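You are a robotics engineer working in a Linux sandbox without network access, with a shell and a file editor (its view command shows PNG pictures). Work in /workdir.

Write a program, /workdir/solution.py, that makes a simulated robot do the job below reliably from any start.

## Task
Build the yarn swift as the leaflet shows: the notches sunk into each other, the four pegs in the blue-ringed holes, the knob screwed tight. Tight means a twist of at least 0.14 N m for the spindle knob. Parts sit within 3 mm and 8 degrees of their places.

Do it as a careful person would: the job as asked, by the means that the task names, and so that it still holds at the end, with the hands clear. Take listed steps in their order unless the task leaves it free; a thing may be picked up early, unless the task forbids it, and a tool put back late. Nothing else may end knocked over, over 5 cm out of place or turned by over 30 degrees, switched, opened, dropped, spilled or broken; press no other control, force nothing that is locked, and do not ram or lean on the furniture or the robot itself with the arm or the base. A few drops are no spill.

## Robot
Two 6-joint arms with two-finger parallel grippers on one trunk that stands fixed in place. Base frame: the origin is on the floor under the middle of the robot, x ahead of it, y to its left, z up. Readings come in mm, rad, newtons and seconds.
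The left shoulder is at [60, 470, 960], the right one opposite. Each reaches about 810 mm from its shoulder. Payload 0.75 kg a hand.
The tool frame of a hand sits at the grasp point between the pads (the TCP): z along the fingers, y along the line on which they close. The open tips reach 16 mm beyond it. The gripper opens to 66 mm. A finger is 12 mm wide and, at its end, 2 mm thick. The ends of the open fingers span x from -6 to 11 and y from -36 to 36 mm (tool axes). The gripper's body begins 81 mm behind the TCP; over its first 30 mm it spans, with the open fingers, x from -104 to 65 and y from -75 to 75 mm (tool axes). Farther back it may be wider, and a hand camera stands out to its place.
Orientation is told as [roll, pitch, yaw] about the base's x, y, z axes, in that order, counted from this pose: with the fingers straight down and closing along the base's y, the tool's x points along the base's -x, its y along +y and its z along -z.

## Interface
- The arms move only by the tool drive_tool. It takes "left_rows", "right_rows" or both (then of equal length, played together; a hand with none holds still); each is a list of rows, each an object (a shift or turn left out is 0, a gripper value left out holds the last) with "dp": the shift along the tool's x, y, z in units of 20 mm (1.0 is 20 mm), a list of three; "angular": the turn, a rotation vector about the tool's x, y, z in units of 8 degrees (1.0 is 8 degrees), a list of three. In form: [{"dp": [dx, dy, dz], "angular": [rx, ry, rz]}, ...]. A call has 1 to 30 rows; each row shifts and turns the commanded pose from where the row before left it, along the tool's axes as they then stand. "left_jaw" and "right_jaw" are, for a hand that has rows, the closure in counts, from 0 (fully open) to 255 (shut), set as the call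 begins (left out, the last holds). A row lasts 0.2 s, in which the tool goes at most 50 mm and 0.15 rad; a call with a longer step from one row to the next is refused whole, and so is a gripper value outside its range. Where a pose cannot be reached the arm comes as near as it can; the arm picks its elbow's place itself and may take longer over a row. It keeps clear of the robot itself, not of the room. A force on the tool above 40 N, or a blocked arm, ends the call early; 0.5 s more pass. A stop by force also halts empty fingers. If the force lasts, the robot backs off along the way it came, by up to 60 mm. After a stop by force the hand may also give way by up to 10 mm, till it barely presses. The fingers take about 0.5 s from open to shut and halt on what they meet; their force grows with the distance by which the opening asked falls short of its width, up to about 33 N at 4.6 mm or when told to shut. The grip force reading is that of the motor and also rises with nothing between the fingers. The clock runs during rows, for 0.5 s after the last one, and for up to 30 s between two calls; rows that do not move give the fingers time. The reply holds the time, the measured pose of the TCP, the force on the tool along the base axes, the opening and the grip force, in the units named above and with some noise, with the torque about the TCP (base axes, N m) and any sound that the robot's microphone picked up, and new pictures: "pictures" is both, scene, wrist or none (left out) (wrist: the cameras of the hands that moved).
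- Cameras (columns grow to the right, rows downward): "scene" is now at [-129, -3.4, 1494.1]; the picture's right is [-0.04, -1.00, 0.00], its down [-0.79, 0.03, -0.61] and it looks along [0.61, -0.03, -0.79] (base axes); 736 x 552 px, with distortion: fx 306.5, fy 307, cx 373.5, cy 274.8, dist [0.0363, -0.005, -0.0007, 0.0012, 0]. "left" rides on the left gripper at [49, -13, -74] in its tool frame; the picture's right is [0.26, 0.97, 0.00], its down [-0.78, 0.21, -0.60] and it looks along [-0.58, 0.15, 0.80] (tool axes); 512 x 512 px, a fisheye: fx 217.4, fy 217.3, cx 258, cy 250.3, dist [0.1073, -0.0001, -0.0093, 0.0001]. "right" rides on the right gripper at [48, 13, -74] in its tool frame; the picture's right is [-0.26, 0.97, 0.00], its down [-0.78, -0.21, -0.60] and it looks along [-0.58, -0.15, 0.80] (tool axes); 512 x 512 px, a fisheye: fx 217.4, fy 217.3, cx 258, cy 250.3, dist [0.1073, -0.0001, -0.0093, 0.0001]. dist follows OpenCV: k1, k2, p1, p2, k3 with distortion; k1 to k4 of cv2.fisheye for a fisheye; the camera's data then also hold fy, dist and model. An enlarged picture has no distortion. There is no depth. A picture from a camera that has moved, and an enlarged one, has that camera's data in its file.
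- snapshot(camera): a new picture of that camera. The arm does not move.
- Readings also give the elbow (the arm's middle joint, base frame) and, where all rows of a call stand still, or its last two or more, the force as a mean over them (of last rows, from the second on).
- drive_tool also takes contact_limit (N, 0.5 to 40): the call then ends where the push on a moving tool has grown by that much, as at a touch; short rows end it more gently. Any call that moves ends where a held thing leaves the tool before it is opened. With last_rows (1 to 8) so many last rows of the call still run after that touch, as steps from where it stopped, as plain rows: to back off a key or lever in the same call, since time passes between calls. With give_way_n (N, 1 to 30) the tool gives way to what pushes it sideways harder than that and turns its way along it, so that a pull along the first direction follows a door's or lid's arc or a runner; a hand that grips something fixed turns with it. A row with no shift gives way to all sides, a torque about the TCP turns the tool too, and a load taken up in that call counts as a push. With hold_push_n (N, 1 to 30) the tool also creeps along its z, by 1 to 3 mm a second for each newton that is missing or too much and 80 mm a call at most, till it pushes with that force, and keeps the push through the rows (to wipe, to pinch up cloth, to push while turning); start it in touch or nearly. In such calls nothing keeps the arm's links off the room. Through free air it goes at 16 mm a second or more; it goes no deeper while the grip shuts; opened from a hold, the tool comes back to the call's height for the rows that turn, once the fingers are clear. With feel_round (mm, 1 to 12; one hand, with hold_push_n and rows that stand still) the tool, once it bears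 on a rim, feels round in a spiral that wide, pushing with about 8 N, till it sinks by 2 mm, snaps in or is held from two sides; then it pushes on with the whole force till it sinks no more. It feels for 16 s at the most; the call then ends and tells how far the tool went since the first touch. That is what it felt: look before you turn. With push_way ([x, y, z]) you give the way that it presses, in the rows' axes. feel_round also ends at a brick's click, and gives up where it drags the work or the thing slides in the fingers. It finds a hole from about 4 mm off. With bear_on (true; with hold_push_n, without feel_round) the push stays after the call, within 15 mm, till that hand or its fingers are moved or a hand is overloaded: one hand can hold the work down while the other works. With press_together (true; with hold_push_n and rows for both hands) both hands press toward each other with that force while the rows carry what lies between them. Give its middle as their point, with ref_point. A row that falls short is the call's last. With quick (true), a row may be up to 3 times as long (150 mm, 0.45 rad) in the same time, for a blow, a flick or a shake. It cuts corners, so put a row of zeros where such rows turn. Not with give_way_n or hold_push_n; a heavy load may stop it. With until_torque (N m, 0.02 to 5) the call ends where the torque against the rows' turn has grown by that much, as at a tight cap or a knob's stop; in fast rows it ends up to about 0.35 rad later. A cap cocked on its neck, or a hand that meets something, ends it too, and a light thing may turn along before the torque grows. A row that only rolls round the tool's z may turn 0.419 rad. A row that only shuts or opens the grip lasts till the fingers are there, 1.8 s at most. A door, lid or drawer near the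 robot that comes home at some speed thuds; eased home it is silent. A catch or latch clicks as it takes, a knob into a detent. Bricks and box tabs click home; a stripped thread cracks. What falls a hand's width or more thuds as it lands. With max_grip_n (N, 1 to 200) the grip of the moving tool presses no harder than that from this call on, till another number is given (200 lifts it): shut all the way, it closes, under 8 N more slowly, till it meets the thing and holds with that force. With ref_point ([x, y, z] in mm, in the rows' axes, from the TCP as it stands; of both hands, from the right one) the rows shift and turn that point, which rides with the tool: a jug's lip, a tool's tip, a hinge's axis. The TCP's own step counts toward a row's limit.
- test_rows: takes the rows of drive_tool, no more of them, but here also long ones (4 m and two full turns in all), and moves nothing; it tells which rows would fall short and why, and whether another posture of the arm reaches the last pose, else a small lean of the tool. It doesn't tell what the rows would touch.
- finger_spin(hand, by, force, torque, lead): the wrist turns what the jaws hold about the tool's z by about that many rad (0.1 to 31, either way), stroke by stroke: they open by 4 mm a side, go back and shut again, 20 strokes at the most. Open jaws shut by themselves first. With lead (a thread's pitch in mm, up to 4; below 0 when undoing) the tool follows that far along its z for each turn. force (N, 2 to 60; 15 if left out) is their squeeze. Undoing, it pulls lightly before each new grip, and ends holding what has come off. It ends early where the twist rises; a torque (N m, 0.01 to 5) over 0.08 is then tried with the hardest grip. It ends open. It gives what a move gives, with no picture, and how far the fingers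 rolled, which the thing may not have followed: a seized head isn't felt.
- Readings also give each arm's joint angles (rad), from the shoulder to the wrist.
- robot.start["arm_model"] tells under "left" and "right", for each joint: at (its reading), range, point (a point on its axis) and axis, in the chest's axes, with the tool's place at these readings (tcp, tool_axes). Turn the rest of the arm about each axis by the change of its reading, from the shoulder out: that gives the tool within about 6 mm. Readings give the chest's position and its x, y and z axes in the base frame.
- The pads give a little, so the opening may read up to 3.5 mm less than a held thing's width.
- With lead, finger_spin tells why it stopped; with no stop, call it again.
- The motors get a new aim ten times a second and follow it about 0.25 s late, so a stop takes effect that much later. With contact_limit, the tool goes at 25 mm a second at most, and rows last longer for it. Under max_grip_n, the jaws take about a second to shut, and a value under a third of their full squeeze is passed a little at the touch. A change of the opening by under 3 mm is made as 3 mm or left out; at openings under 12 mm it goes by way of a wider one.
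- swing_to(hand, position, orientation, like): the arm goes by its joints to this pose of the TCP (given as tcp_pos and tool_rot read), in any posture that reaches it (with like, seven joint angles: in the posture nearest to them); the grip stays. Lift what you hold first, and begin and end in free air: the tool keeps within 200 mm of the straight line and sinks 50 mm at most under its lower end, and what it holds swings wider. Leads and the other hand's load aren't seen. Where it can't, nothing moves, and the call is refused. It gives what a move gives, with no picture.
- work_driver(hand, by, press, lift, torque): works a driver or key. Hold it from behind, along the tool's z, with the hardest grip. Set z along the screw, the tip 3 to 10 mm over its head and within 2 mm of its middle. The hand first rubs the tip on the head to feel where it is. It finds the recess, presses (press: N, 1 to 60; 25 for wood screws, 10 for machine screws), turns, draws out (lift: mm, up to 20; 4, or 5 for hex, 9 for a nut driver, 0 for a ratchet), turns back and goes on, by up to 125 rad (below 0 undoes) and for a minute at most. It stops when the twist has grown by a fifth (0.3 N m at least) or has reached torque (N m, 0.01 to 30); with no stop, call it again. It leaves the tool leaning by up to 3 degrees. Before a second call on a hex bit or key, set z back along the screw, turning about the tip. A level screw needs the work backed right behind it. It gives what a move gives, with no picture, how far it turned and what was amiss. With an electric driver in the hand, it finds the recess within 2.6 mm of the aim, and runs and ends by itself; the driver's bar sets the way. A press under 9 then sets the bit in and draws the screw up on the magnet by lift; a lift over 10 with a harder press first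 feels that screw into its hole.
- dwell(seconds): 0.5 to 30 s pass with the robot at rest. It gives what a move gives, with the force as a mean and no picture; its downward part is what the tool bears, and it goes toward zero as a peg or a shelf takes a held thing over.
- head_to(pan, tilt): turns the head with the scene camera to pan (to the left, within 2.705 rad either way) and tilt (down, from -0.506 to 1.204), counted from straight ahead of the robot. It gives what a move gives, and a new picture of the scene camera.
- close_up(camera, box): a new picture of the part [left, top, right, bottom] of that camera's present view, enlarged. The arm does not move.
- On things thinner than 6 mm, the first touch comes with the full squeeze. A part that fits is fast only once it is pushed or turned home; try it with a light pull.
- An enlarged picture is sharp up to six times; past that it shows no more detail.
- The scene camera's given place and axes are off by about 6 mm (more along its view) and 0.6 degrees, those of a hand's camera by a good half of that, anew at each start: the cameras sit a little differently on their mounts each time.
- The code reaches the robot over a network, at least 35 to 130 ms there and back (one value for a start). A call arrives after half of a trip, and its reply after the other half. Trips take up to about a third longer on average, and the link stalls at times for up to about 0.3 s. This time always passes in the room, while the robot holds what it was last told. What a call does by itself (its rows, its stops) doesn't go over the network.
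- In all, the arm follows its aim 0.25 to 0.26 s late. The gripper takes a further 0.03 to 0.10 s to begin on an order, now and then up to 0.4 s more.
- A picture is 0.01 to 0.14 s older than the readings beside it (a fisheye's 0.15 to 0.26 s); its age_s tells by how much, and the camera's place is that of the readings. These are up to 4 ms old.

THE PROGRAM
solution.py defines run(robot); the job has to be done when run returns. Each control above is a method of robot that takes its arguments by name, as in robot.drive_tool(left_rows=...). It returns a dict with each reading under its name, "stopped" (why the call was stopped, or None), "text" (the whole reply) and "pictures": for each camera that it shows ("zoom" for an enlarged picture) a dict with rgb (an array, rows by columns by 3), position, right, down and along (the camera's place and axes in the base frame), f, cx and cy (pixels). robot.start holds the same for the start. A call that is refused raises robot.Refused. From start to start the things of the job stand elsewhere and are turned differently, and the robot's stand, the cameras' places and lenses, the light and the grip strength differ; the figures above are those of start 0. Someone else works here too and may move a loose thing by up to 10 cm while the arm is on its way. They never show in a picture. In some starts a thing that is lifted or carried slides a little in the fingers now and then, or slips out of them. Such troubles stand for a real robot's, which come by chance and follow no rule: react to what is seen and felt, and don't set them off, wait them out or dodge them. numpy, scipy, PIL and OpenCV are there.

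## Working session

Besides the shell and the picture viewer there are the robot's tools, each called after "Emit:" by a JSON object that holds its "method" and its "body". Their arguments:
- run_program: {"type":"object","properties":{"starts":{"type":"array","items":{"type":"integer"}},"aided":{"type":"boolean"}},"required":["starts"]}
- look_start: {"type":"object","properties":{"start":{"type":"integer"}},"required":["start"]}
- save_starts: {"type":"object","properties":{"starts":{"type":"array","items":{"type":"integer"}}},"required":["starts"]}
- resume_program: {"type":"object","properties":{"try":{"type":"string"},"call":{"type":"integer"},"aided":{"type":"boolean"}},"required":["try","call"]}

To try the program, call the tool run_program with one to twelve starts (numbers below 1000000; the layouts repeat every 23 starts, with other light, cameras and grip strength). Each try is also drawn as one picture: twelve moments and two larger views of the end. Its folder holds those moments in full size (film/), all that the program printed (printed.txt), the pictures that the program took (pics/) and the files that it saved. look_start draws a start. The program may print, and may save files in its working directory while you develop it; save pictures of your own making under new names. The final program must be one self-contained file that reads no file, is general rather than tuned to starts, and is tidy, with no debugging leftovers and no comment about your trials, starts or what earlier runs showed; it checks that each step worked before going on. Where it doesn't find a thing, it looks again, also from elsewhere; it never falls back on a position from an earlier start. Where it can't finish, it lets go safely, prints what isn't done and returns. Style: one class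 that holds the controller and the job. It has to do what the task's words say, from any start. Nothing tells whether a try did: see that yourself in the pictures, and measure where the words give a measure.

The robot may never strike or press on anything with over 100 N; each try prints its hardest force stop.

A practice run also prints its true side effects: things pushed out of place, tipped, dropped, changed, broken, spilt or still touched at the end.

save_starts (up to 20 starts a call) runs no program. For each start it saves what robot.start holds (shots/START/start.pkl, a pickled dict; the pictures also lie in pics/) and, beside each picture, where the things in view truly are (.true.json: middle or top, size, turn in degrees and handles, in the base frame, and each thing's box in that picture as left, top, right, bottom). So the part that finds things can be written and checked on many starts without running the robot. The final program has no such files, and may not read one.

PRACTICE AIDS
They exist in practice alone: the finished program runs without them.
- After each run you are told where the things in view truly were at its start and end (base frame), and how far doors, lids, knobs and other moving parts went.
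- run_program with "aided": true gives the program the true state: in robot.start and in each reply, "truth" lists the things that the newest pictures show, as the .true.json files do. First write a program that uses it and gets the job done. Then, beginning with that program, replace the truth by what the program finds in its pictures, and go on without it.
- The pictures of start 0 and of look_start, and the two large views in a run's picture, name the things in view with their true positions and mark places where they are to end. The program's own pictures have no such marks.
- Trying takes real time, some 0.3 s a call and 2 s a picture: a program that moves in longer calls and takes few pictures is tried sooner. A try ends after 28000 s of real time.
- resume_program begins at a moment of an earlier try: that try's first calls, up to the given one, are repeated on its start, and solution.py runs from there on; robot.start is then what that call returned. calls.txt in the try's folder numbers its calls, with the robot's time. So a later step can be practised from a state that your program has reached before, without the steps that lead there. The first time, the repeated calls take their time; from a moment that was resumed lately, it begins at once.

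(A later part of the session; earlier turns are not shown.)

```bash
cd /workdir && cat src/f_job.py
```

```text
    # ------------------------------------------------------------ planning

    def effort(self, arm, poses, part, gap):
        """How awkward and how cramped each tool pose is while the hand takes or leaves this part."""
        _, first, copies = np.unique(poses.round(3).reshape(-1, 16) + 0.0, return_index=True, return_inverse=True, axis=0)
        poses = poses[first]
        cost = strain(arm, poses)
        rows = np.flatnonzero(np.isfinite(cost))
        if len(rows):
            bodies = self.things(part, arm.hand) + [self.stand, self.leaflet]
            hand = arm_balls(arm, poses[rows])
            distance = np.minimum(room(hand, bodies), (hand[..., 2] - hand[..., 3]).min(1) - TABLE)
            cost[rows] += crowding(distance - 3, 20)
            cost[rows] += crowding(room(spread_balls(poses[rows], finger_balls(gap)), bodies, 10) + 1.5, 10)
        return cost[copies.ravel()]

    def grips_for(self, arm, part, to_mount):
        """The grips in which this hand can take a part where it lies, and what each costs."""
        grips, cost = grips_of(part, to_mount, world(part)[2, :3])
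        poses = world(part) @ grips
        cost += self.effort(arm, poses, part, span_of(part, grips[0]) + 9) + crowding(room(arm_balls(arm, poses), [part]), 10)
        if is_stick(part) and self.is_toppled(part) and not to_mount:
            cost += self.end_cost(arm, part, grips)
        for miss in self.misses:
            cost += 5 * (np.abs((poses - miss)[:, :3] / (0.2, 0.2, 0.2, 12)).max((1, 2)) < 1)
        return grips[np.isfinite(cost)], cost[np.isfinite(cost)]

    def upright_grips(self, arm, stick):
        """The grips on a peg or the post from above, and what each costs this hand at the seat."""
        grips, cost = grips_of(stick, False)
        poses = (self.foot.pose @ place_of(stick.name) @ turns_of(stick) @ grips[:, None]).reshape(-1, 4, 4)
        return grips, cost + self.effort(arm, poses, stick, width_of(stick) + 6).reshape(len(grips), -1).min(1)

    def end_cost(self, arm, stick, grips):
        """A hand that passes a stick on should hold its foot, or its head if the other hand has to pass it back."""
        height = 24 if self.upright_grips(self.other(arm), stick)[1].min() < 12 else 86
        return np.abs(grips[:, 2, :3] @ PINCH + grips[:, 2, 3] - height) / 8

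    def receiving_grips(self, arm, part):
        """The grips in which a hand can be given a part: from its upper side, or a stick crosswise."""
        if not is_stick(part):
            return grips_of(part, False)
        upright, cost = self.upright_grips(arm, part)
        crosswise = grips_of(part, False, np.array([-1.0, 0, 0]))[0]
        crosswise = np.concatenate([flat(0, 0, 0, quarters * np.pi / 2) @ crosswise for quarters in range(4)])
        return np.concatenate([upright, crosswise]), np.r_[cost, 15 + self.end_cost(arm, part, crosswise)]

    def easiest_grip(self, part, to_mount=False):
        plans = [SimpleNamespace(cost=cost, arm=arm, grip=grip)
                 for arm in self.arms for grip, cost in zip(*self.grips_for(arm, part, to_mount))]
        return min(plans, key=lambda plan: plan.cost, default=SimpleNamespace(cost=np.inf))

    def plan(self, part, seat, to_mount=False):
        """The best hand and grip for taking a part to a seat, with the turn of the seat that suits."""
        best, turns, holder = SimpleNamespace(cost=np.inf), turns_of(part), self.holder(part)
        for arm in [holder] if holder else self.arms:
            grips, cost = (inverse(part.pose)[None], np.zeros(1)) if holder else self.grips_for(arm, part, to_mount)
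            if not len(grips):
                continue
            poses = moved((seat @ turns @ grips[:, None]).reshape(-1, 4, 4), to_mount * drop_of(part) * UP)
            total = cost[:, None] + self.effort(arm, poses, part, width_of(part) + 6).reshape(len(grips), -1)
            total = with_twist(total) if is_peg(part) else total
            g, t = np.unravel_index(total.argmin(), total.shape)
            if total[g, t] < best.cost:
                best = SimpleNamespace(cost=total[g, t], arm=arm, grip=grips[g], turn=turns[t])
        return best

    def hardship(self, arm, places):
        """How badly each of these places of the held part suits the arm."""
        poses = moved(places @ inverse(arm.held.pose), (drop_of(arm.held) + 3) * UP)
        if arm.held.name == 'knob':
            return np.abs(solve(arm, poses)[:, 5] + STROKE / 2)
        return np.minimum(self.effort(arm, poses, arm.held, arm.gap + 6), 50) + np.minimum(strain(arm, poses), 500)

    def best_turn(self, arm, seat):
        turns = turns_of(arm.held)
        cost = self.hardship(arm, seat @ turns)
        return turns[(with_twist(cost) if is_peg(arm.held) else cost).argmin()]

    def loose_parts(self):
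        return self.things(self.foot, self.block, *(arm.hand for arm in self.arms))

    def reach_cost(self, part, seats):
        """Roughly how hard each of these seats is to reach; a change of hands on the way counts against it."""
        grips, cost = (values[::1 if is_bar(part) else 8] for values in grips_of(part, True))
        near, far = sorted(self.arms, key=lambda arm: np.linalg.norm(world(part)[:3, 3] - arm.shoulder))
        poses = (seats[:, None] @ grips).reshape(-1, 4, 4)
        near, far = ((strain(arm, poses).reshape(len(seats), -1) + cost).min(1) for arm in (near, far))
        return np.minimum(np.minimum(near, far + 18), 25)

    def choose_site(self):
        """Where the long foot should lie: on the table, in reach of both hands, with little to clear away."""
        sites = flats(np.arange(320, 480, 12), np.arange(-130, 131, 20), np.arange(24) * 15 * DEG)
        sites = np.concatenate([[self.foot.pose], sites])
        cost = np.r_[0, np.full(len(sites) - 1, 2.0)]
        feet, crown = spread_balls(sites, FEET), spread_balls(sites, CROWN)
        cost += 1.5 * (~self.on_table(feet, 18)).sum(1) + 20 * (~self.on_table(feet, -15)).any(1)
        cost += crowding(room(crown, [self.stand], 60) - 12, 40)
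        fixed = [part for part in self.things() if carries(self.block, part)] + [self.leaflet]
        cost += crowding(room(feet, fixed, 60) - 12, 40) + crowding(room(crown, fixed, 100) - 25, 70)
        for name in ('peg 1', 'peg 2', 'peg 3', 'peg 4', 'post'):
            cost += (np.maximum(290 - (sites @ place_of(name))[:, 0, 3], 0) / 20) ** 2
        sites, cost = sites[cost < cost.min() + 15], cost[cost < cost.min() + 15]
        for name in SEATS:
            cost += self.reach_cost(self.parts[name], sites @ place_of(name))
        for part in self.loose_parts():
            cost += in_the_way(part, sites) * (3.0 if is_bar(part) else 2.0)
        options, post = [], self.parts['post']
        for k in np.argsort(cost)[:150]:
            if options and cost[k] > min(options)[0]:
                break
            self.site = sites[k]
            aside = {part.name for part in self.loose_parts() if in_the_way(part, sites[[k]])[0]}
            self.missing |= aside
            moving = 0 if np.array_equal(sites[k], self.foot.pose) else min(self.plan(self.foot, sites[k]).cost / 2, 6)
            options.append((cost[k] + moving + min(self.onward_cost(post, world(post)), 25), k))
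            self.missing -= aside
        return sites[min(options)[1]]

    def choose_spot(self, part):
        """A plan to a free spot on the table, clear of the site, from which a part can go on to its seat."""
        spots = flats(np.arange(270, 600, 22), np.arange(-594, 600, 22), np.arange(12) * 15 * DEG if is_bar(part) else [0])
        if part is self.foot:
            spots = np.concatenate([spots, spots @ flat(0, 0, 0, np.pi)])
        balls = spread_balls(spots, part_balls(part))
        keep = self.on_table(balls, 25).all(1) & (balls[..., 0].min(1) > 250)
        spots, balls = spots[keep], balls[keep]
        cost = crowding(room(balls, self.things(part) + [self.leaflet], 60) - 20, 35)
        if part is not self.foot:
            swift = frame('swift', [rod('unknown', 125 if part.name in ('short foot', 'spacer') else 165, 0, 20),
                                    box('unknown', 0, 200, -18, 18, 0, 20)])
            swift.pose = self.site
            cost += crowding(room(balls, [swift], 60) - 15, 30)
        cost += np.linalg.norm(spots[:, :2, 3] - world(part)[:2, 3], axis=1) / 400
        far = [np.linalg.norm(spots[:, :2, 3] - arm.shoulder[:2], axis=1) for arm in self.arms]
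        best = SimpleNamespace(cost=np.inf, onward=np.inf)
        for reach in (np.min(far, 0), np.max(far, 0) - 60):
            ranking = cost + (np.maximum(reach - 520, 0) / 45) ** 2
            for _ in range(7):
                k = ranking.argmin()
                if not np.isfinite(ranking[k]):
                    break
                alike = np.linalg.norm(spots[:, :2, 3] - spots[k, :2, 3], axis=1) < 70
                ranking[alike & (np.abs(spots[:, :2, 0] @ spots[k, :2, 0]) > 0.9)] = np.inf
                option = self.plan(part, spots[k])
                if option.cost + cost[k] < best.cost:
                    option.onward = self.onward_cost(part, spots[k])
                    option.cost += cost[k] + min(option.onward, 12) + 4 * np.isinf(option.onward)
                    if option.cost < best.cost:
                        best, best.spot = option, spots[k] @ option.turn
        return best

    def onward_cost(self, part, spot):
        """How hard it will be, when its turn has come, to take a part from this spot to its place in the swift."""
        poses = {name: self.site @ place_of(name) for name in STEPS[1:STEPS.index(part.name)]} | {part.name: spot}
        present = self.parts
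        self.parts = present | {name: SimpleNamespace(**dict(vars(present[name]), pose=pose, parent=None))
                                for name, pose in poses.items()}
        cost = self.plan(self.parts[part.name], self.site @ place_of(part.name), part is not self.foot).cost
        self.parts = present
        return cost

    def choose_peg(self, part, seat):
        """Lets that peg bear this name which is easiest to take to the seat."""
        pegs = [peg for peg in self.things() if is_peg(peg) and peg.parent is self.block]
        if part.parent is self.block and part.name not in self.missing:
            easiest = min(pegs, key=lambda peg: self.plan(peg, seat, True).cost)
            part.pose, part.parent, easiest.pose, easiest.parent = easiest.pose, easiest.parent, part.pose, part.parent

    # ------------------------------------------------------------ handling

    def shut_on(self, arm, part, width):
        stopped = self.lead(arm, [], 0)
        if stopped or not width - 5 < arm.gap < width + 2:
            self.misses.append(arm.hand.pose)
            if part.parent is None:
                self.missing.add(part.name)
            raise Setback(f'the fingers missed the {part.name}')

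    def grasp(self, part, plan):
        """Shuts the fingers on a part, by the plan's grip. Returns the way by which they came."""
        if not np.isfinite(plan.cost):
            raise Setback(f'no hand can take the {part.name} to its place')
        arm, grip, width = plan.arm, plan.grip, span_of(part, plan.grip)
        self.park(self.other(arm))
        pose, others = world(part) @ grip, self.things(part) + [self.stand, self.leaflet]
        gap = max(width + np.array([9, 13, 18, 24]), key=lambda gap: min(
            room(spread_balls(pose[None], finger_balls(gap)), others)[0], (gap - width) / 2))
        balls = balls_of(part)[0]
        top = pose[2, 3] + 1 if is_bar(part) else (balls[:, 2] + balls[:, 3]).max()
        rise = top - carry(pose, TIPS)[:, 2].min()
        way = self.way_out(pose, gap, part) if part.parent is None else UP
        self.travel(arm, moved(pose, (rise + 25) * way), gap)
        for height in (rise + 6, 0):
            self.look_at(arm, part)
            goal = moved(world(part) @ grip, height * way)
            self.move(arm, goal, step=8)
            self.settle(arm, goal)
        self.shut_on(arm, part, width)
        return way

    def hold(self, arm, part, grip, source):
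        """Notes that the part now goes with this hand, and where it can be put back."""
        attach(part, arm.hand)
        part.pose[1, 3] -= carry(part.pose, carry(grip, PINCH))[1]
        arm.held, arm.held_gap, arm.hold, arm.source = part, arm.gap, part.pose, source

    def take(self, part, plan):
        """Takes a part by the plan's grip, lifts it and sees how it lies in the fingers."""
        if self.holder(part):
            return
        way = self.grasp(part, plan)
        arm, parent = plan.arm, part.parent
        if not self.is_toppled(part):
            self.homes[part.name] = (parent, part.pose)
        self.hold(arm, part, plan.grip, (parent, part.pose))
        if is_peg(part) and carries(self.foot, parent):
            self.twist(arm, world(part))
        self.move(arm, moved(arm.hand.pose, (30 if is_stick(part) else 20) * way), step=8)
        self.look(arm)

    def release(self, arm, parent):
        """Takes the push off the held part and opens the fingers."""
        part, arm.held = arm.held, None
        self.lead(arm, [command_for(arm, arm.joints, 0)])
        self.set_gap(arm, arm.gap + 13)
        attach(part, parent)

    def is_toppled(self, part):
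        """Whether a part lies on its side or back, or is held as it was taken from there."""
        return (-1 if self.holder(part) else 1) * part.pose[2, 2] < (0.4 if is_bar(part) else 0.69)

    def hand_over(self, part):
        """Takes up a part and passes it to the other hand."""
        if not self.holder(part):
            self.take(part, self.easiest_grip(part))
        giver = self.holder(part)
        taker, sign, gap = self.other(giver), SIDES[giver.side], width_of(part) + 24
        offers = np.array([tool_pose(MEETING, -sign * heading * DEG, lean * DEG) @ flat(0, 0, 0, roll * DEG)
                           for heading in (60, 90) for lean in (22, 45, 68, 90) for roll in range(0, 360, 45)])
        grips, cost = self.receiving_grips(taker, part)
        balls = spread_balls(world(part) @ grips, np.vstack([finger_balls(gap), finger_balls(width_of(part)), HAND_BALLS]))
        cost += crowding(self.apart(taker, balls) + 2, 15) + crowding(room(balls[:, -len(HAND_BALLS):], [part]), 10)
        poses = (offers[:, None] @ part.pose @ grips).reshape(-1, 4, 4)
        cost = cost + (strain(taker, poses) - 2 * sign * poses[:, 1, 2] + poses[:, 2, 2]).reshape(len(offers), -1)
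        cost += (strain(giver, offers) + 9 * is_bar(part) * np.abs((offers @ part.pose)[:, 2, 0]))[:, None]
        offer, grip = np.unravel_index(cost.argmin(), cost.shape)
        if not np.isfinite(cost.min()):
            self.put_back(giver)
            raise Setback(f'the {part.name} cannot be passed to the other hand')
        self.travel(giver, offers[offer])
        goal = world(part) @ grips[grip]
        self.travel(taker, goal @ flat(0, 0, -60), gap)
< truncated lines 255-308 >
...           has_failed_twice = not attempt and not self.setbacks[part.name] % 2
            if holder and np.isfinite(plan.cost) and not has_failed_twice and not (part.name == 'knob' and off_axis(part)):
                return holder
            if is_stick(part) and self.is_toppled(part) and (holder or not np.isfinite(plan.cost)):
                self.hand_over(part)
            elif holder and is_stick(part):
                self.put_back(holder)
            elif not is_stick(part) and (holder or self.is_toppled(part) or 9 < plan.cost > self.choose_spot(part).cost):
                self.set_aside(part)
            else:
                self.take(part, plan)
        raise Setback(f'no hand has got a good grip on the {part.name}')

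    def put_back(self, arm):
        parent, pose = arm.source
        if not self.is_toppled(arm.held):
            turns = turns_of(arm.held)
            pose = pose @ turns[self.hardship(arm, world(parent) @ pose @ turns).argmin()]
        if parent is None:
            self.set_down(arm, pose)
        else:
            self.lower(arm, parent, pose, SEATS[arm.held.name][2])
            self.release(arm, parent)
            self.rise(arm, 45)

    def twist(self, arm, place):
        """Turns the held peg in its hole by an eighth of a turn, which wedges it if it is free and frees it if not."""
        part, turns = arm.held, np.array([flat(0, 0, 0, sign * np.pi / 4) for sign in (1, -1)])
        arm.hold = part.pose = part.pose @ inverse(turns[self.hardship(arm, place @ turns).argmin()])
        self.move(arm, place @ inverse(part.pose), free=False)

    def regrasp(self, part, seat):
        """Takes hold of the knob or of a peg that is not quite home yet. Every other time a peg counts as stuck."""
        plan, parent = self.easiest_grip(part, True), part.parent
        self.grasp(part, plan)
        if is_peg(part):
            self.hold(plan.arm, part, plan.grip, (parent, seat))
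            plan.arm.hold = part.pose = part.pose @ flat(0, 0, 0, yaw_of(inverse(world(part)) @ world(parent) @ seat))
            if self.setbacks[part.name] % 2:
                self.twist(plan.arm, world(parent) @ moved(seat, -3 * UP))
        return plan.arm

    def wedge(self, arm, parent, seat):
        """Makes the held peg fast in its hole, and swings the arms by it till they stand as the leaflet shows."""
        sunk, cross = rigid(turn=(0, 3 / seat[0, 3], 0)) @ seat, self.parts['lower arm']
        self.twist(arm, world(parent) @ sunk)
        for _ in range(12):
            seen = carry(inverse(self.foot.pose), world(arm.held)[:3, 3]), (inverse(self.foot.pose) @ world(parent) @ seat)[:3, 3]
            cross.pose = flat(0, 0, 0, np.arctan2(*seen[0][1::-1]) - np.arctan2(*seen[1][1::-1])) @ cross.pose
            off = wrap(yaw_of(cross.pose) - np.pi / 4, np.pi)
            if abs(off) < 2.5 * DEG:
                break
            cross.pose = flat(0, 0, 0, -np.clip(off, -0.15, 0.15)) @ cross.pose
            self.move(arm, world(parent) @ sunk @ inverse(arm.held.pose), step=6, free=False)

    def lower(self, arm, parent, seat, entry):
        """Lowers the held part over the spindle or into its hole, backing off and aiming anew where it catches."""
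        part, offset = arm.held, np.eye(4)
        end = -4.5 if is_peg(part) and parent is not self.block else drop_of(part)

        def goal(height):
            return world(parent) @ moved(seat @ offset, height * UP) @ inverse(part.pose)

        def now():
            return inverse(world(parent) @ seat) @ world(part)

        def sinks():
            height = now()[2, 3]
            while height > end + 3:
                stride = 6 if is_stick(part) and height > entry - 4 else 9 if height > entry - 16 else 14
                start, target = height, max(height - stride, end - 2)
                self.move(arm, goal(target), step=4, free=False)
                height = now()[2, 3]
                if height > start - 0.35 * (start - target) and height > end + 3:
                    return is_peg(part) and height < 2.5
            return np.hypot(*now()[:2, 3]) < 8

        self.travel(arm, goal(entry + 20))
        level = entry
        for attempt, (x, y, yaw) in enumerate(PROBES):
            self.look_at(arm, parent if is_peg(part) else lineage(parent)[-1])
            if level < entry - 15:
                offset = flat(*now()[:2, 3], 0, yaw * DEG)
            else:
                offset = flat(x, y, 0) if level > entry - 5 else flat(x / 2, y / 2, 0)
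            self.move(arm, goal(level + 4), step=5)
            if not attempt and not is_stick(part):
                self.look(arm)
            self.settle(arm, goal(level + 4), carry(part.pose, (0, 0, 0)), 0.9)
            if sinks():
                return
            for lifts in ((-4, -4), (-4, -4), (14,)):
                if is_peg(part) and now()[2, 3] < entry - 6:
                    for lift in lifts:
                        self.twist(arm, goal(max(now()[2, 3] + lift, end)) @ part.pose)
                    if lifts[0] < 0 and sinks():
                        return
            level = entry if is_stick(part) else now()[2, 3]
            self.rise(arm, level + (20 if is_stick(part) else 6) - now()[2, 3], step=5, free=False)
        raise Setback(f'the {part.name} does not go down')

    def press_home(self, arm, part):
        """Presses a notched bar down with the fingertips on both sides of the spindle; tells how high it stays."""
        top = world(part)[2, 3] + part.top

        def above():
            return carry(arm.hand.pose, TIPS)[:, 2].min() - top

        self.rise(arm, 8 + drop_of(part) - above())
        self.set_gap(arm, 19)
        place = moved(arm.hand.pose, -above() * UP)
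        for _ in range(4):
            height = above()
            self.move(arm, moved(place, max(height - 16, -7) * UP), step=5, free=False)
            if above() < 2 or above() > height - 2:
                break
        return above()

    def roll(self, arm, angle, pace, **options):
        """Turns the wrist alone to this angle. Tells whether it was stopped."""
        rolls = np.linspace(arm.command[5], angle, int(abs(angle - arm.command[5]) / pace) + 2)[1:]
        return self.lead(arm, [np.r_[arm.command[:5], roll] for roll in rolls], **options)

    def stroke(self, arm, hub, angle, pace, press, torque):
        """Rolls the wrist while pressing down as if the hand had to go press mm below the hub.

        Tells whether the twist has grown to the given torque."""
        low, high = (command_for(arm, readings_for(arm, moved(hub, -depth * UP)), 0)[:5] for depth in (press, 0))
        self.lead(arm, [np.r_[low, arm.command[5]]])
        if self.roll(arm, angle, pace, until_torque=torque):
            return True
        self.lead(arm, [np.r_[high, arm.command[5]]])
        return False

    def screw_tight(self, arm, knob):
        """Turns the gripped knob down till it is tight. The hand's push keeps the swift from turning along."""
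        start = hub = arm.hand.pose
        snug = False
        for _ in range(24):
            if arm.joints[5] > STROKE / 2 - 0.3:
                self.set_gap(arm, width_of(knob) + 12)
                self.roll(arm, -STROKE / 2, 0.38)
                self.look_at(arm, self.foot)
                hub = moved(start, carry(world(knob), (0, 0, 14 + PINCH[2])) - start[:3, 3])
                self.settle(arm, hub, np.zeros(3), 1.5)
                self.set_gap(arm, 0)
                if arm.gap < 25:
                    self.missing.add(knob.name)
                    raise Setback('the fingers missed the knob')
            before = arm.joints[5]
            if not snug:
                snug = self.stroke(arm, hub, STROKE / 2, 0.25, 17, SNUG)
            elif self.stroke(arm, hub, before + 0.7, 0.04, 24, TIGHT):
                return
            else:
                snug = False
            knob.pose = flat(0, 0, max(knob.pose[2, 3] - (arm.joints[5] - before) / (2 * np.pi), 78))
        raise Setback('the knob does not get tight')

    # ------------------------------------------------------------ the steps

    def get_ready(self):
        for arm in self.arms:
            self.anchor(arm)
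        self.survey()
        for arm in self.arms:
            self.calibrate(arm)
        self.stand.pose = rigid(np.mean([arm.errors[2, :3] for arm in self.arms], 0))
        self.look_for_missing()

    def lay_long_foot(self):
        """Lays the long foot where both hands can work on it."""
        for arm in self.arms:
            if arm.held and arm.held is not self.foot:
                self.set_aside(arm.held)
        if not self.holder(self.foot):
            self.site = self.choose_site()
            self.clear_site()
            for part in self.loose_parts():
                if not is_bar(part) and not is_stick(part) and self.onward_cost(part, part.pose) > 7:
                    self.set_aside(part)
        if np.abs((self.site - world(self.foot))[:3] / (0.05, 0.05, 0.05, 8)).max() > 1:
            if self.plan(self.foot, self.site).cost > 12:
                self.set_aside(self.foot)
            self.take(self.foot, self.plan(self.foot, self.site))
            self.set_down(self.holder(self.foot), self.site)

    def mount(self, part):
        """Brings a part to its seat and sees that it sits there."""
        parent, seat, entry = SEATS[part.name]
        parent, self.site = self.parts[parent], self.foot.pose
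        if is_bar(part) and not self.holder(part):
            self.clear_site(-10, part)
        if is_peg(part):
            self.choose_peg(part, world(parent) @ seat)
        if part.parent is parent and (part.name == 'knob' or is_peg(part) and part.pose[2, 3] < 10):
            arm = self.regrasp(part, seat)
        else:
            arm = self.fetch(part, world(parent) @ seat)
            seat = seat @ self.best_turn(arm, world(parent) @ seat)
            self.lower(arm, parent, seat, entry)
        if is_peg(part):
            self.wedge(arm, parent, seat)
        if part.name == 'knob':
            if arm.held:
                arm.held, part.parent, part.pose = None, parent, moved(seat, drop_of(part) * UP)
            self.screw_tight(arm, part)
            self.set_gap(arm, width_of(part) + 12)
        else:
            self.release(arm, parent)
        part.pose = seat
        if part.name in ('short foot', 'upper arm'):
            self.press_home(arm, part)
        self.rise(arm, 45)
        if not self.sits(self.watch(arm, self.foot)[0], part):
            raise Setback(f'the {part.name} does not sit in its place')
        if part.name == 'post':
            self.align_eye(arm, part)

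    def align_eye(self, arm, post):
        """Looks down on the post and turns it in its hole till its eye stands along the foot."""
        for _ in range(4):
            self.rise(arm, 80)
            turn = eye_turn(self.watch(arm, self.foot)[0], post)
            if abs(turn) < 4 * DEG:
                return
            plan = self.easiest_grip(post)
            self.grasp(post, plan)
            arm, place = plan.arm, world(post)
            self.move(arm, place @ flat(0, 0, -1, -turn) @ inverse(place) @ arm.hand.pose, free=False)
            self.set_gap(arm, arm.gap + 13)
            self.rise(arm, 45)
        print('The eye of the post may stand a little askew.')

    def check(self):
        """With the hands clear, sees that the pegs and the post still stand in their holes."""
        self.survey()
        self.look_for_missing()
        for part in filter(is_stick, self.parts.values()):
            if part.name in self.missing or not carries(self.foot, part):
                self.done.discard(part.name)
                raise Setback(f'the {part.name} has left its place')

    def recover(self):
        """Gets the hands clear after a setback and brings the model up to date."""
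        for arm in self.arms:
            if arm.shut and not arm.held:
                self.set_gap(arm, arm.gap + 12)
            if arm.hand.pose[2, 3] < 880:
                self.move(arm, moved(arm.hand.pose, 20 * self.way_out(arm.hand.pose, arm.gap)), free=False)
                self.rise(arm, min(900 - arm.hand.pose[2, 3], 90), free=False)
            self.anchor(arm)
        self.survey()
        for arm in self.arms:
            if arm.held and self.foot.name in self.missing:
                self.put_back(arm)
                self.survey()
        self.look_for_missing()
        self.done -= {part.name for part in self.parts.values() if is_stick(part) and not carries(self.foot, part)}
        for bar in filter(is_bar, self.things()):
            if bar.name in self.unsure and bar.parent is None and not self.is_holding():
                self.inspect(bar)
            if self.is_toppled(bar):
                self.hand_over(bar)
                self.unsure.add(bar.name)
                self.set_aside(bar)
                self.inspect(bar)
            if self.is_toppled(bar):
                raise Setback(f'the {bar.name} still lies on a wrong side')

    def next_step(self):
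        return next((step for step in STEPS if step not in self.done), None)

    def do(self, step):
        needed = [name for name in (step, 'long foot') if name in self.missing]
        if step == 'overview':
            self.get_ready()
        elif needed:
            raise Setback(f'the {needed[0]} is not to be seen')
        elif step == 'long foot':
            self.lay_long_foot()
        elif step == 'final check':
            self.check()
        else:
            self.mount(self.parts[step])

    def build(self):
        """Takes the steps in their order, each of them again after a setback."""
        upset = False
        while self.next_step() and self.setbacks[self.next_step()] < PATIENCE:
            step = self.next_step()
            try:
                if upset:
                    self.recover()
                else:
                    self.do(step)
                    self.done.add(step)
                upset = False
            except self.troubles as setback:
                print(f'{step}: {setback}')
                self.setbacks[step] += 1
                upset = True
        self.leave()

    def leave(self):
        """Lets go of everything, takes the hands away and tells what is not done."""
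        for arm, attempt in itertools.product(self.arms, range(3)):
            try:
                if arm.held and attempt:
                    self.lay_down(arm)
                elif arm.held:
                    self.put_back(arm)
                elif arm.shut:
                    self.set_gap(arm, arm.gap + 12)
                self.park(arm)
            except self.troubles as setback:
                print(f'The {arm.side} hand is not clear: {setback}')
        undone = [step for step in STEPS if step not in self.done]
        print('Not done: ' + ', '.join(undone) if undone else 'The swift is built.')


def run(robot):
    SwiftBuilder(robot).build()
```

```bash
cd /workdir && sed -n 1,290p src/e_job.py
```

```text
# ---------------------------------------------------------------- the job

MEETING = (380, 0, 1030)
STROKE = 1.5 * np.pi
SNUG, TIGHT = 0.1, 0.24
PATIENCE = 8

# Where to aim, try after try, when a part catches: x and y at a hole, the yaw in degrees at a notch.
PROBES = [(0, 0, 0), (0, 0, 0), (1.5, 0, 0.8), (-1.5, 0, -0.8), (0, 1.5, 0), (0, -1.5, 1.5), (0, 0, -1.5),
          (2, 2, 0.5), (-2, -2, -0.5), (-2, 2, 2.2), (2, -2, -2.2), (0, 0, 0)]

# From where the left hand looks over the table: x, y, heading and lean in degrees. The right hand mirrors it.
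VIEWPOINTS = [(430, 330, -20, 0), (400, 140, -100, 0), (480, 250, -20, 25), (400, 430, 70, 0)]
CORNER_VIEWPOINTS = [(330, 40, -175, 10), (330, 330, -160, 10), (560, 420, 0, 25), (500, 90, -40, 25)]


def lookout(arm, x, y, heading, lean):
    sign = SIDES[arm.side]
    return tool_pose((x, sign * y, 940), sign * heading * DEG, lean * DEG)


class Setback(Exception):
    """A step has not worked; it may be tried again after a new look at the table."""


class SwiftBuilder:
    """Keeps a model of the table true to the pictures, and moves the arms to build the swift."""

    def __init__(self, robot):
        self.robot = robot
        self.troubles = (Setback, robot.Refused, ValueError)
        self.arms = [make_arm(robot.start, side) for side in SIDES]
        self.parts = kit()
        self.foot, self.block = self.parts['long foot'], self.parts['block']
        self.missing, self.unsure, self.done, self.homes = set(self.parts), set(), set(), {}
        self.setbacks, self.misses = dict.fromkeys(STEPS, 0), []
        self.head = frame('head')
        self.stand = frame('stand', [box('unknown', -300, 182, -640, 640, 780, 837)])
        self.leaflet = frame('leaflet', [box('unknown', 0, 200, -205, 205, 0, 60),
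                                         box('unknown', 15, 190, -205, 205, 60, 140),
                                         box('unknown', 40, 160, -205, 205, 140, 270)])
        self.leaflet.pose = flat(2000, 0, TABLE)
        self.table = self.site = None
        self.note(robot.start)

    # ------------------------------------------------------------ moving

    def note(self, reply):
        for arm in self.arms:
            arm.joints, arm.gap = solve(arm, read_pose(reply, arm.side)), reply[arm.side + '_finger_gap']
            arm.hand.pose = true_pose(arm, arm.joints)
            swing, lift, bend = arm.joints[:3]
            arm.forearm.pose = flat(*chain(arm, arm.joints)[2][2], swing) @ rigid(turn=(0, lift + bend, 0))
            for blade, sign in zip(arm.fingers, (1, -1)):
                blade.pose = rigid((0, sign * arm.gap / 2, 0))
        return reply

    def lead(self, arm, commands, gap=None, **options):
        """Sends the arm through these joint commands. Tells whether it was stopped."""
        poses = [chain(arm, arm.command)[0]]
        for command in commands:
            only_rolls = np.abs(command - arm.command)[:5].max() < 1e-9
            poses += between(poses[-1], chain(arm, command)[0], 45, 0.4 if only_rolls else 0.14)
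            arm.command = command
        rows = rows_through(poses) + [{}] * (2 if gap is None else 4)
        if gap is not None:
            options[arm.side + '_jaw'] = int(np.clip((FULL_GAP - gap) * 255 / FULL_GAP, 0, 255))
            arm.shut = gap == 0
        for first in range(0, len(rows), 30):
            reply = self.note(self.robot.drive_tool(**{arm.side + '_rows': rows[first:first + 30]}, **options))
            fell_short = 'out of reach' in reply['text']
            if reply['stopped'] or fell_short:
                self.anchor(arm)
                break
        if arm.held and arm.gap < arm.held_gap - 5:
            part, arm.held = arm.held, None
            part.parent, part.pose = arm.source
            self.missing.add(part.name)
            raise Setback(f'the {part.name} has slipped out of the fingers')
        if fell_short:
            raise Setback(f'the {arm.side} hand has fallen short of its aim')
        return bool(reply['stopped'])

    def anchor(self, arm):
        """Tells the arm by numbers to stay where it is, so that all later rows start from a known command."""
        arm.command = command_for(arm, arm.joints, 0)
        pose = chain(arm, arm.command)[0]
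        angles = Rotation.from_matrix(pose[:3, :3] @ TOOL_DOWN).as_euler('xyz')
        self.note(self.robot.swing_to(hand=arm.side, position=pose[:3, 3].tolist(), orientation=angles.tolist()))
        arm.lag_doubt[:, 0, 0] += 0.005 ** 2

    def drive(self, arm, path, gap=None, free=True):
        """Leads the arm through these joint readings, allowing for its droop and its joints' friction."""
        before, last, way, commands = arm.joints, arm.joints, np.zeros(6), []
        for joints in path:
            moves = np.abs(joints - last) > 0.001
            way, last = np.where(moves, np.sign(joints - last), way), np.where(moves, joints, last)
            commands.append(command_for(arm, joints, way))
        if self.lead(arm, commands, gap):
            raise Setback(f'the {arm.side} hand was stopped on its way')
        if free:
            learn_lags(arm, before, way)

    def move(self, arm, goal, step=15.0, free=True):
        """A straight move of the tool to a true pose; free tells that it is not meant to touch anything."""
        self.drive(arm, [readings_for(arm, pose) for pose in between(arm.hand.pose, goal, step)], free=free)

    def rise(self, arm, height, **options):
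        self.move(arm, moved(arm.hand.pose, height * UP), **options)

    def settle(self, arm, goal, point=PINCH, tolerance=1.3):
        """Repeats a move till this point of the tool is where the goal puts it."""
        for _ in range(3):
            miss = (carry(arm.hand.pose, point) - carry(goal, point)) * (1, 1, 0.5)
            if np.linalg.norm(miss) < tolerance and np.linalg.norm(turn_of(inverse(goal) @ arm.hand.pose)) < 0.02:
                break
            self.move(arm, goal)

    def set_gap(self, arm, gap):
        self.lead(arm, [], gap)

    def things(self, *but):
        """The parts whose places are known, without these and what they carry."""
        but += tuple(self.parts[name] for name in self.missing)
        return [part for part in self.parts.values() if not any(carries(node, part) for node in but)]

    def holder(self, part):
        return next((arm for arm in self.arms if arm.held is part), None)

    def is_holding(self):
        return any(arm.held for arm in self.arms)

    def other(self, arm):
        return self.arms[arm is self.arms[0]]

    def clearance(self, arm, poses, gap):
        """How much room the whole arm and what it holds have at each of these tool poses."""
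        balls = finger_balls(gap)
        if arm.held:
            balls = np.vstack([balls, spread_balls(arm.held.pose[None], part_balls(arm.held))[0]])
        balls = np.hstack([spread_balls(poses, balls), arm_balls(arm, poses)])
        distance = room(balls, self.things(arm.hand) + [self.stand, self.leaflet])
        return np.minimum(np.minimum(distance, (balls[..., 2] - balls[..., 3]).min(1) - TABLE), self.apart(arm, balls))

    def apart(self, arm, balls):
        """How far each set of balls keeps from the other arm, less a margin."""
        other = self.other(arm)
        pose = other.hand.pose[None]
        least = np.full(balls.shape[:2], np.inf)
        for *centre, radius in np.hstack([arm_balls(other, pose), spread_balls(pose, finger_balls(other.gap))])[0]:
            least = np.minimum(least, np.linalg.norm(balls[..., :3] - centre, axis=2) - balls[..., 3] - radius)
        return least.min(1) - 10

    def travel(self, arm, goal, gap=None):
        """Takes the tool to a pose in free air, by the lowest way that keeps clear, folding the elbow if need be."""
        start, widest, best = arm.hand.pose, max(arm.gap, gap or 0), (-np.inf, None)
        low = min(start[2, 3], goal[2, 3])
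        for folds, height in itertools.product((0, 1), low + np.array([0, 25, 50, 75, 100, 130, 160, 200, 250, 300])):
            raised = [moved(pose, max(height - pose[2, 3], 0) * UP) for pose in (start, goal)]
            ends = [np.clip(readings_for(arm, pose), arm.lowest, arm.highest) for pose in raised]
            count = int(np.max(np.abs(ends[1] - ends[0]) / JOINT_PACE)) + 2 + 8 * folds
            path = [readings_for(arm, pose) for pose in between(start, raised[0], 20)]
            path += list(np.linspace(*ends, count) + np.outer(1 - np.linspace(-1, 1, count) ** 4, folds * FOLD))
            path += [readings_for(arm, pose) for pose in between(raised[1], goal, 20)]
            path = np.clip(path, arm.lowest, arm.highest)
            poses = np.array([true_pose(arm, joints) for joints in path])
            distance = self.clearance(arm, poses, widest)
            away = [np.linalg.norm(poses[:, :2, 3] - end[:2, 3], axis=1) + 150 * np.abs(path - joints)[:, 3:].max(1)
                    for end, joints in zip((start, goal), ends)]
            wanted = np.minimum(np.minimum(distance[0] + 0.4 * away[0], distance[-1] + 0.4 * away[1]) - 4, 20)
            spare = np.min(distance - wanted)
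            best = max(best, (spare, path), key=lambda option: option[0])
            if spare >= 0:
                break
        if best[0] < -12 or np.linalg.norm(poses[-1, :3, 3] - goal[:3, 3]) > 20:
            raise Setback(f'there is no free way for the {arm.side} hand')
        self.drive(arm, best[1], gap)

    def way_out(self, pose, gap, part=None):
        """The way, per mm of height, by which the fingers leave a pose, with a part if given: straight up unless
        the stand or the swift overhangs them."""
        balls = spread_balls(pose[None], finger_balls(gap))[0]
        balls = np.vstack([balls, balls_of(part)[0]]) if part else balls
        above = [self.stand] + [body for body in self.things() if body.name in ('lower arm', 'upper arm') and body.name in self.done]

        def clear(way):
            shifts = np.array([rigid(min(height, 20) * (way - UP) + height * UP) for height in range(20, 130, 10)])
            return room(spread_balls(shifts, balls), above, 14).min()

        ways = [UP + slant * unit(pose[:3, 0] * (1, 1, 0)) for slant in (0, 0.6, -0.6, 1.2, -1.2, 2, -2)]
        return max(ways, key=lambda way: clear(way) - 4 * np.linalg.norm(way))

    def park(self, arm):
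        goal = tool_pose((230, SIDES[arm.side] * 660, 1000), SIDES[arm.side] * 45 * DEG)
        if np.linalg.norm(arm.hand.pose[:3, 3] - goal[:3, 3]) > 40 and not arm.held:
            self.travel(arm, goal)

    # ------------------------------------------------------------ seeing

    def scenery(self):
        hands = [node for arm in self.arms for node in arm.fingers + [arm.hand, arm.forearm]]
        return self.things() + [self.stand, self.leaflet] + hands

    def play(self, part):
        """How far a part may have gone since it was last seen, as a covariance in its own axes."""
        if self.holder(part) and is_stick(part):
            lever = np.eye(6)
            lever[:3, 3:] = np.cross(np.eye(3), carry(inverse(part.pose), PINCH))
            return lever @ doubt_of(0.8, 2, 0.03, 0.001) @ lever.T
        if self.holder(part):
            return doubt_of(2, 2, 0.04, 0.04 if is_bar(part) else 0.001)
        if part.parent is None:
            return sliding(part, 2)
        return doubt_of(0.3, 0.2, 0.005, {'lower arm': 0.05, 'upper arm': 0.01, 'short foot': 0.01}.get(part.name, 0))

    def scene_picture(self):
        for arm in self.arms:
            self.park(arm)
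        wide = self.note(self.robot.head_to(pan=0, tilt=0.9))['pictures']['scene']
        tiles = []
        for span in ((-780, -230), (-270, 270), (230, 780)):
            corners = [(x, y, z) for x, z in ((210, TABLE), (780, TABLE + 60)) for y in span]
            pixels = project(wide, carry(inverse(given_pose(wide)), corners))[0]
            edges = np.clip(np.r_[pixels.min(0), pixels.max(0)], 0, wide['rgb'].shape[1::-1] * 2)
            tiles.append(self.robot.close_up(camera='scene', box=edges.round().tolist())['pictures']['zoom'])
        if self.table is None:
            self.head.pose = given_pose(wide)
        return develop(stitch(tiles), self.head)

    def snapshot(self, arm):
        return develop(self.robot.snapshot(camera=arm.side)['pictures'][arm.side], arm.camera)

    def find_table(self, picture):
        """Finds the table's outline, in the scene camera's axes, and the place of the leaflet."""
        look, seen, green = plan_view(picture, TABLE)
        corners = cv2.convexHull(GRID[largest(green)][:, :2].astype(np.float32))[:, 0]
        self.table = carry(inverse(self.head.pose), np.column_stack([corners, np.full(len(corners), TABLE)]))
        paper = seen & ~green & (likeness(look, 'nylon') > 0.3) & self.on_table(GRID) & (GRID[..., 0] > 450)
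        paper = largest(cv2.morphologyEx(paper.astype(np.uint8), cv2.MORPH_OPEN, np.ones((5, 5))))
        columns = np.flatnonzero(paper.any(0))
        if len(columns) * CELL < 200:
            return
        front = GRID[paper.argmax(0)[columns], columns]
        lines = [(slope, np.median(front[:, 0] - slope * front[:, 1])) for slope in np.arange(-0.7, 0.7, 0.01)]
        slope, x = min(lines, key=lambda line: np.minimum(np.abs(front[:, 0] - np.polyval(line, front[:, 1])), 10).sum())
        y = np.mean(np.percentile(front[np.abs(front[:, 0] - x - slope * front[:, 1]) < 8, 1], (0, 100)))
        self.leaflet.pose = flat(x + slope * y, y, TABLE, -np.arctan(slope))

    def on_table(self, points, margin=0.0):
        eye, rays = self.head.pose[:3, 3], self.table @ self.head.pose[:3, :3].T
        corners = (eye + rays * (TABLE - eye[2]) / rays[:, 2:])[:, :2]
        inward = unit(np.roll(corners, -1, 0) - corners)[:, ::-1] * (-1, 1)
        return (np.asarray(points)[..., :2] @ inward.T - (inward * corners).sum(1)).min(-1) > margin

    def locate(self, picture, part):
        """Fits a part, with all it carries, to a picture, starting near its place in the model.

        Returns the share of its borders that were found, and how many were expected."""
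        bodies, is_long = self.scenery(), (part.high - part.low).max() > 100
        if self.holder(part):
            slides = spread(rigid(PINCH), (14, 2), 0, (14, 2), 0, (0.4, 0.04), 0)
            poses, doubt = [slide @ rigid(-PINCH) @ part.pose for slide in slides], self.play(part)
        elif part.parent is None:
            level = flat(*part.pose[:3, 3], yaw_of(part.pose) if is_bar(part) else 0)
            slides = spread(level, (45 if is_bar(part) else 9, 3), (9, 3), 0, 0, 0, (0.05, 0.025) if is_long else 0)
            poses, doubt = [slide @ inverse(level) @ part.pose for slide in slides], sliding(part, 6)
        elif part.name == 'lower arm' and part.name in self.done:
            poses, doubt = spread(part.pose, 0, 0, 0, 0, 0, (1.56, 0.02)), self.play(part)
        else:
            lean, lowest = (0.09, 0.03) if is_stick(part) else 0, min(part.pose[2, 3], SEATS[part.name][1][2, 3]) - 2
            poses = spread(part.pose, 0, 0, (21, 1.5), lean, lean, (0.6, 0.03) if is_bar(part) else 0)
            poses = [pose for pose in poses if pose[2, 3] > lowest]
            doubt = doubt_of(1, 3, 0.03, 0.03 * is_bar(part))
        starts, fits = [part.pose] if carries(self.foot, part.parent) else [], []
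        search(picture, bodies, part, poses)
        for part.pose in starts + [part.pose]:
            tally = fit([picture], bodies, [(part, doubt)], (6, 3, 2))[0]
            count, found = sum(tally[body.name] for body in self.things() if carries(part, body))
            fits.append((found / max(count, 40 if is_long and part.parent is None else 15), count, part.pose))
        share, count, part.pose = max(fits, key=lambda option: option[0])
        return share, count

    def places_for(self, picture, part):
        """Where a missing part may be, by the picture's colours: (score, parent, pose)."""
        places = [(0.7, part.parent, part.pose)] if part.pose[2, 3] or part.parent else []
        if part.name == self.next_step() and part.name in SEATS:
            places.append((0.7, self.parts[SEATS[part.name][0]], SEATS[part.name][1]))
        eye = world(picture['camera'])[:3, 3]
```

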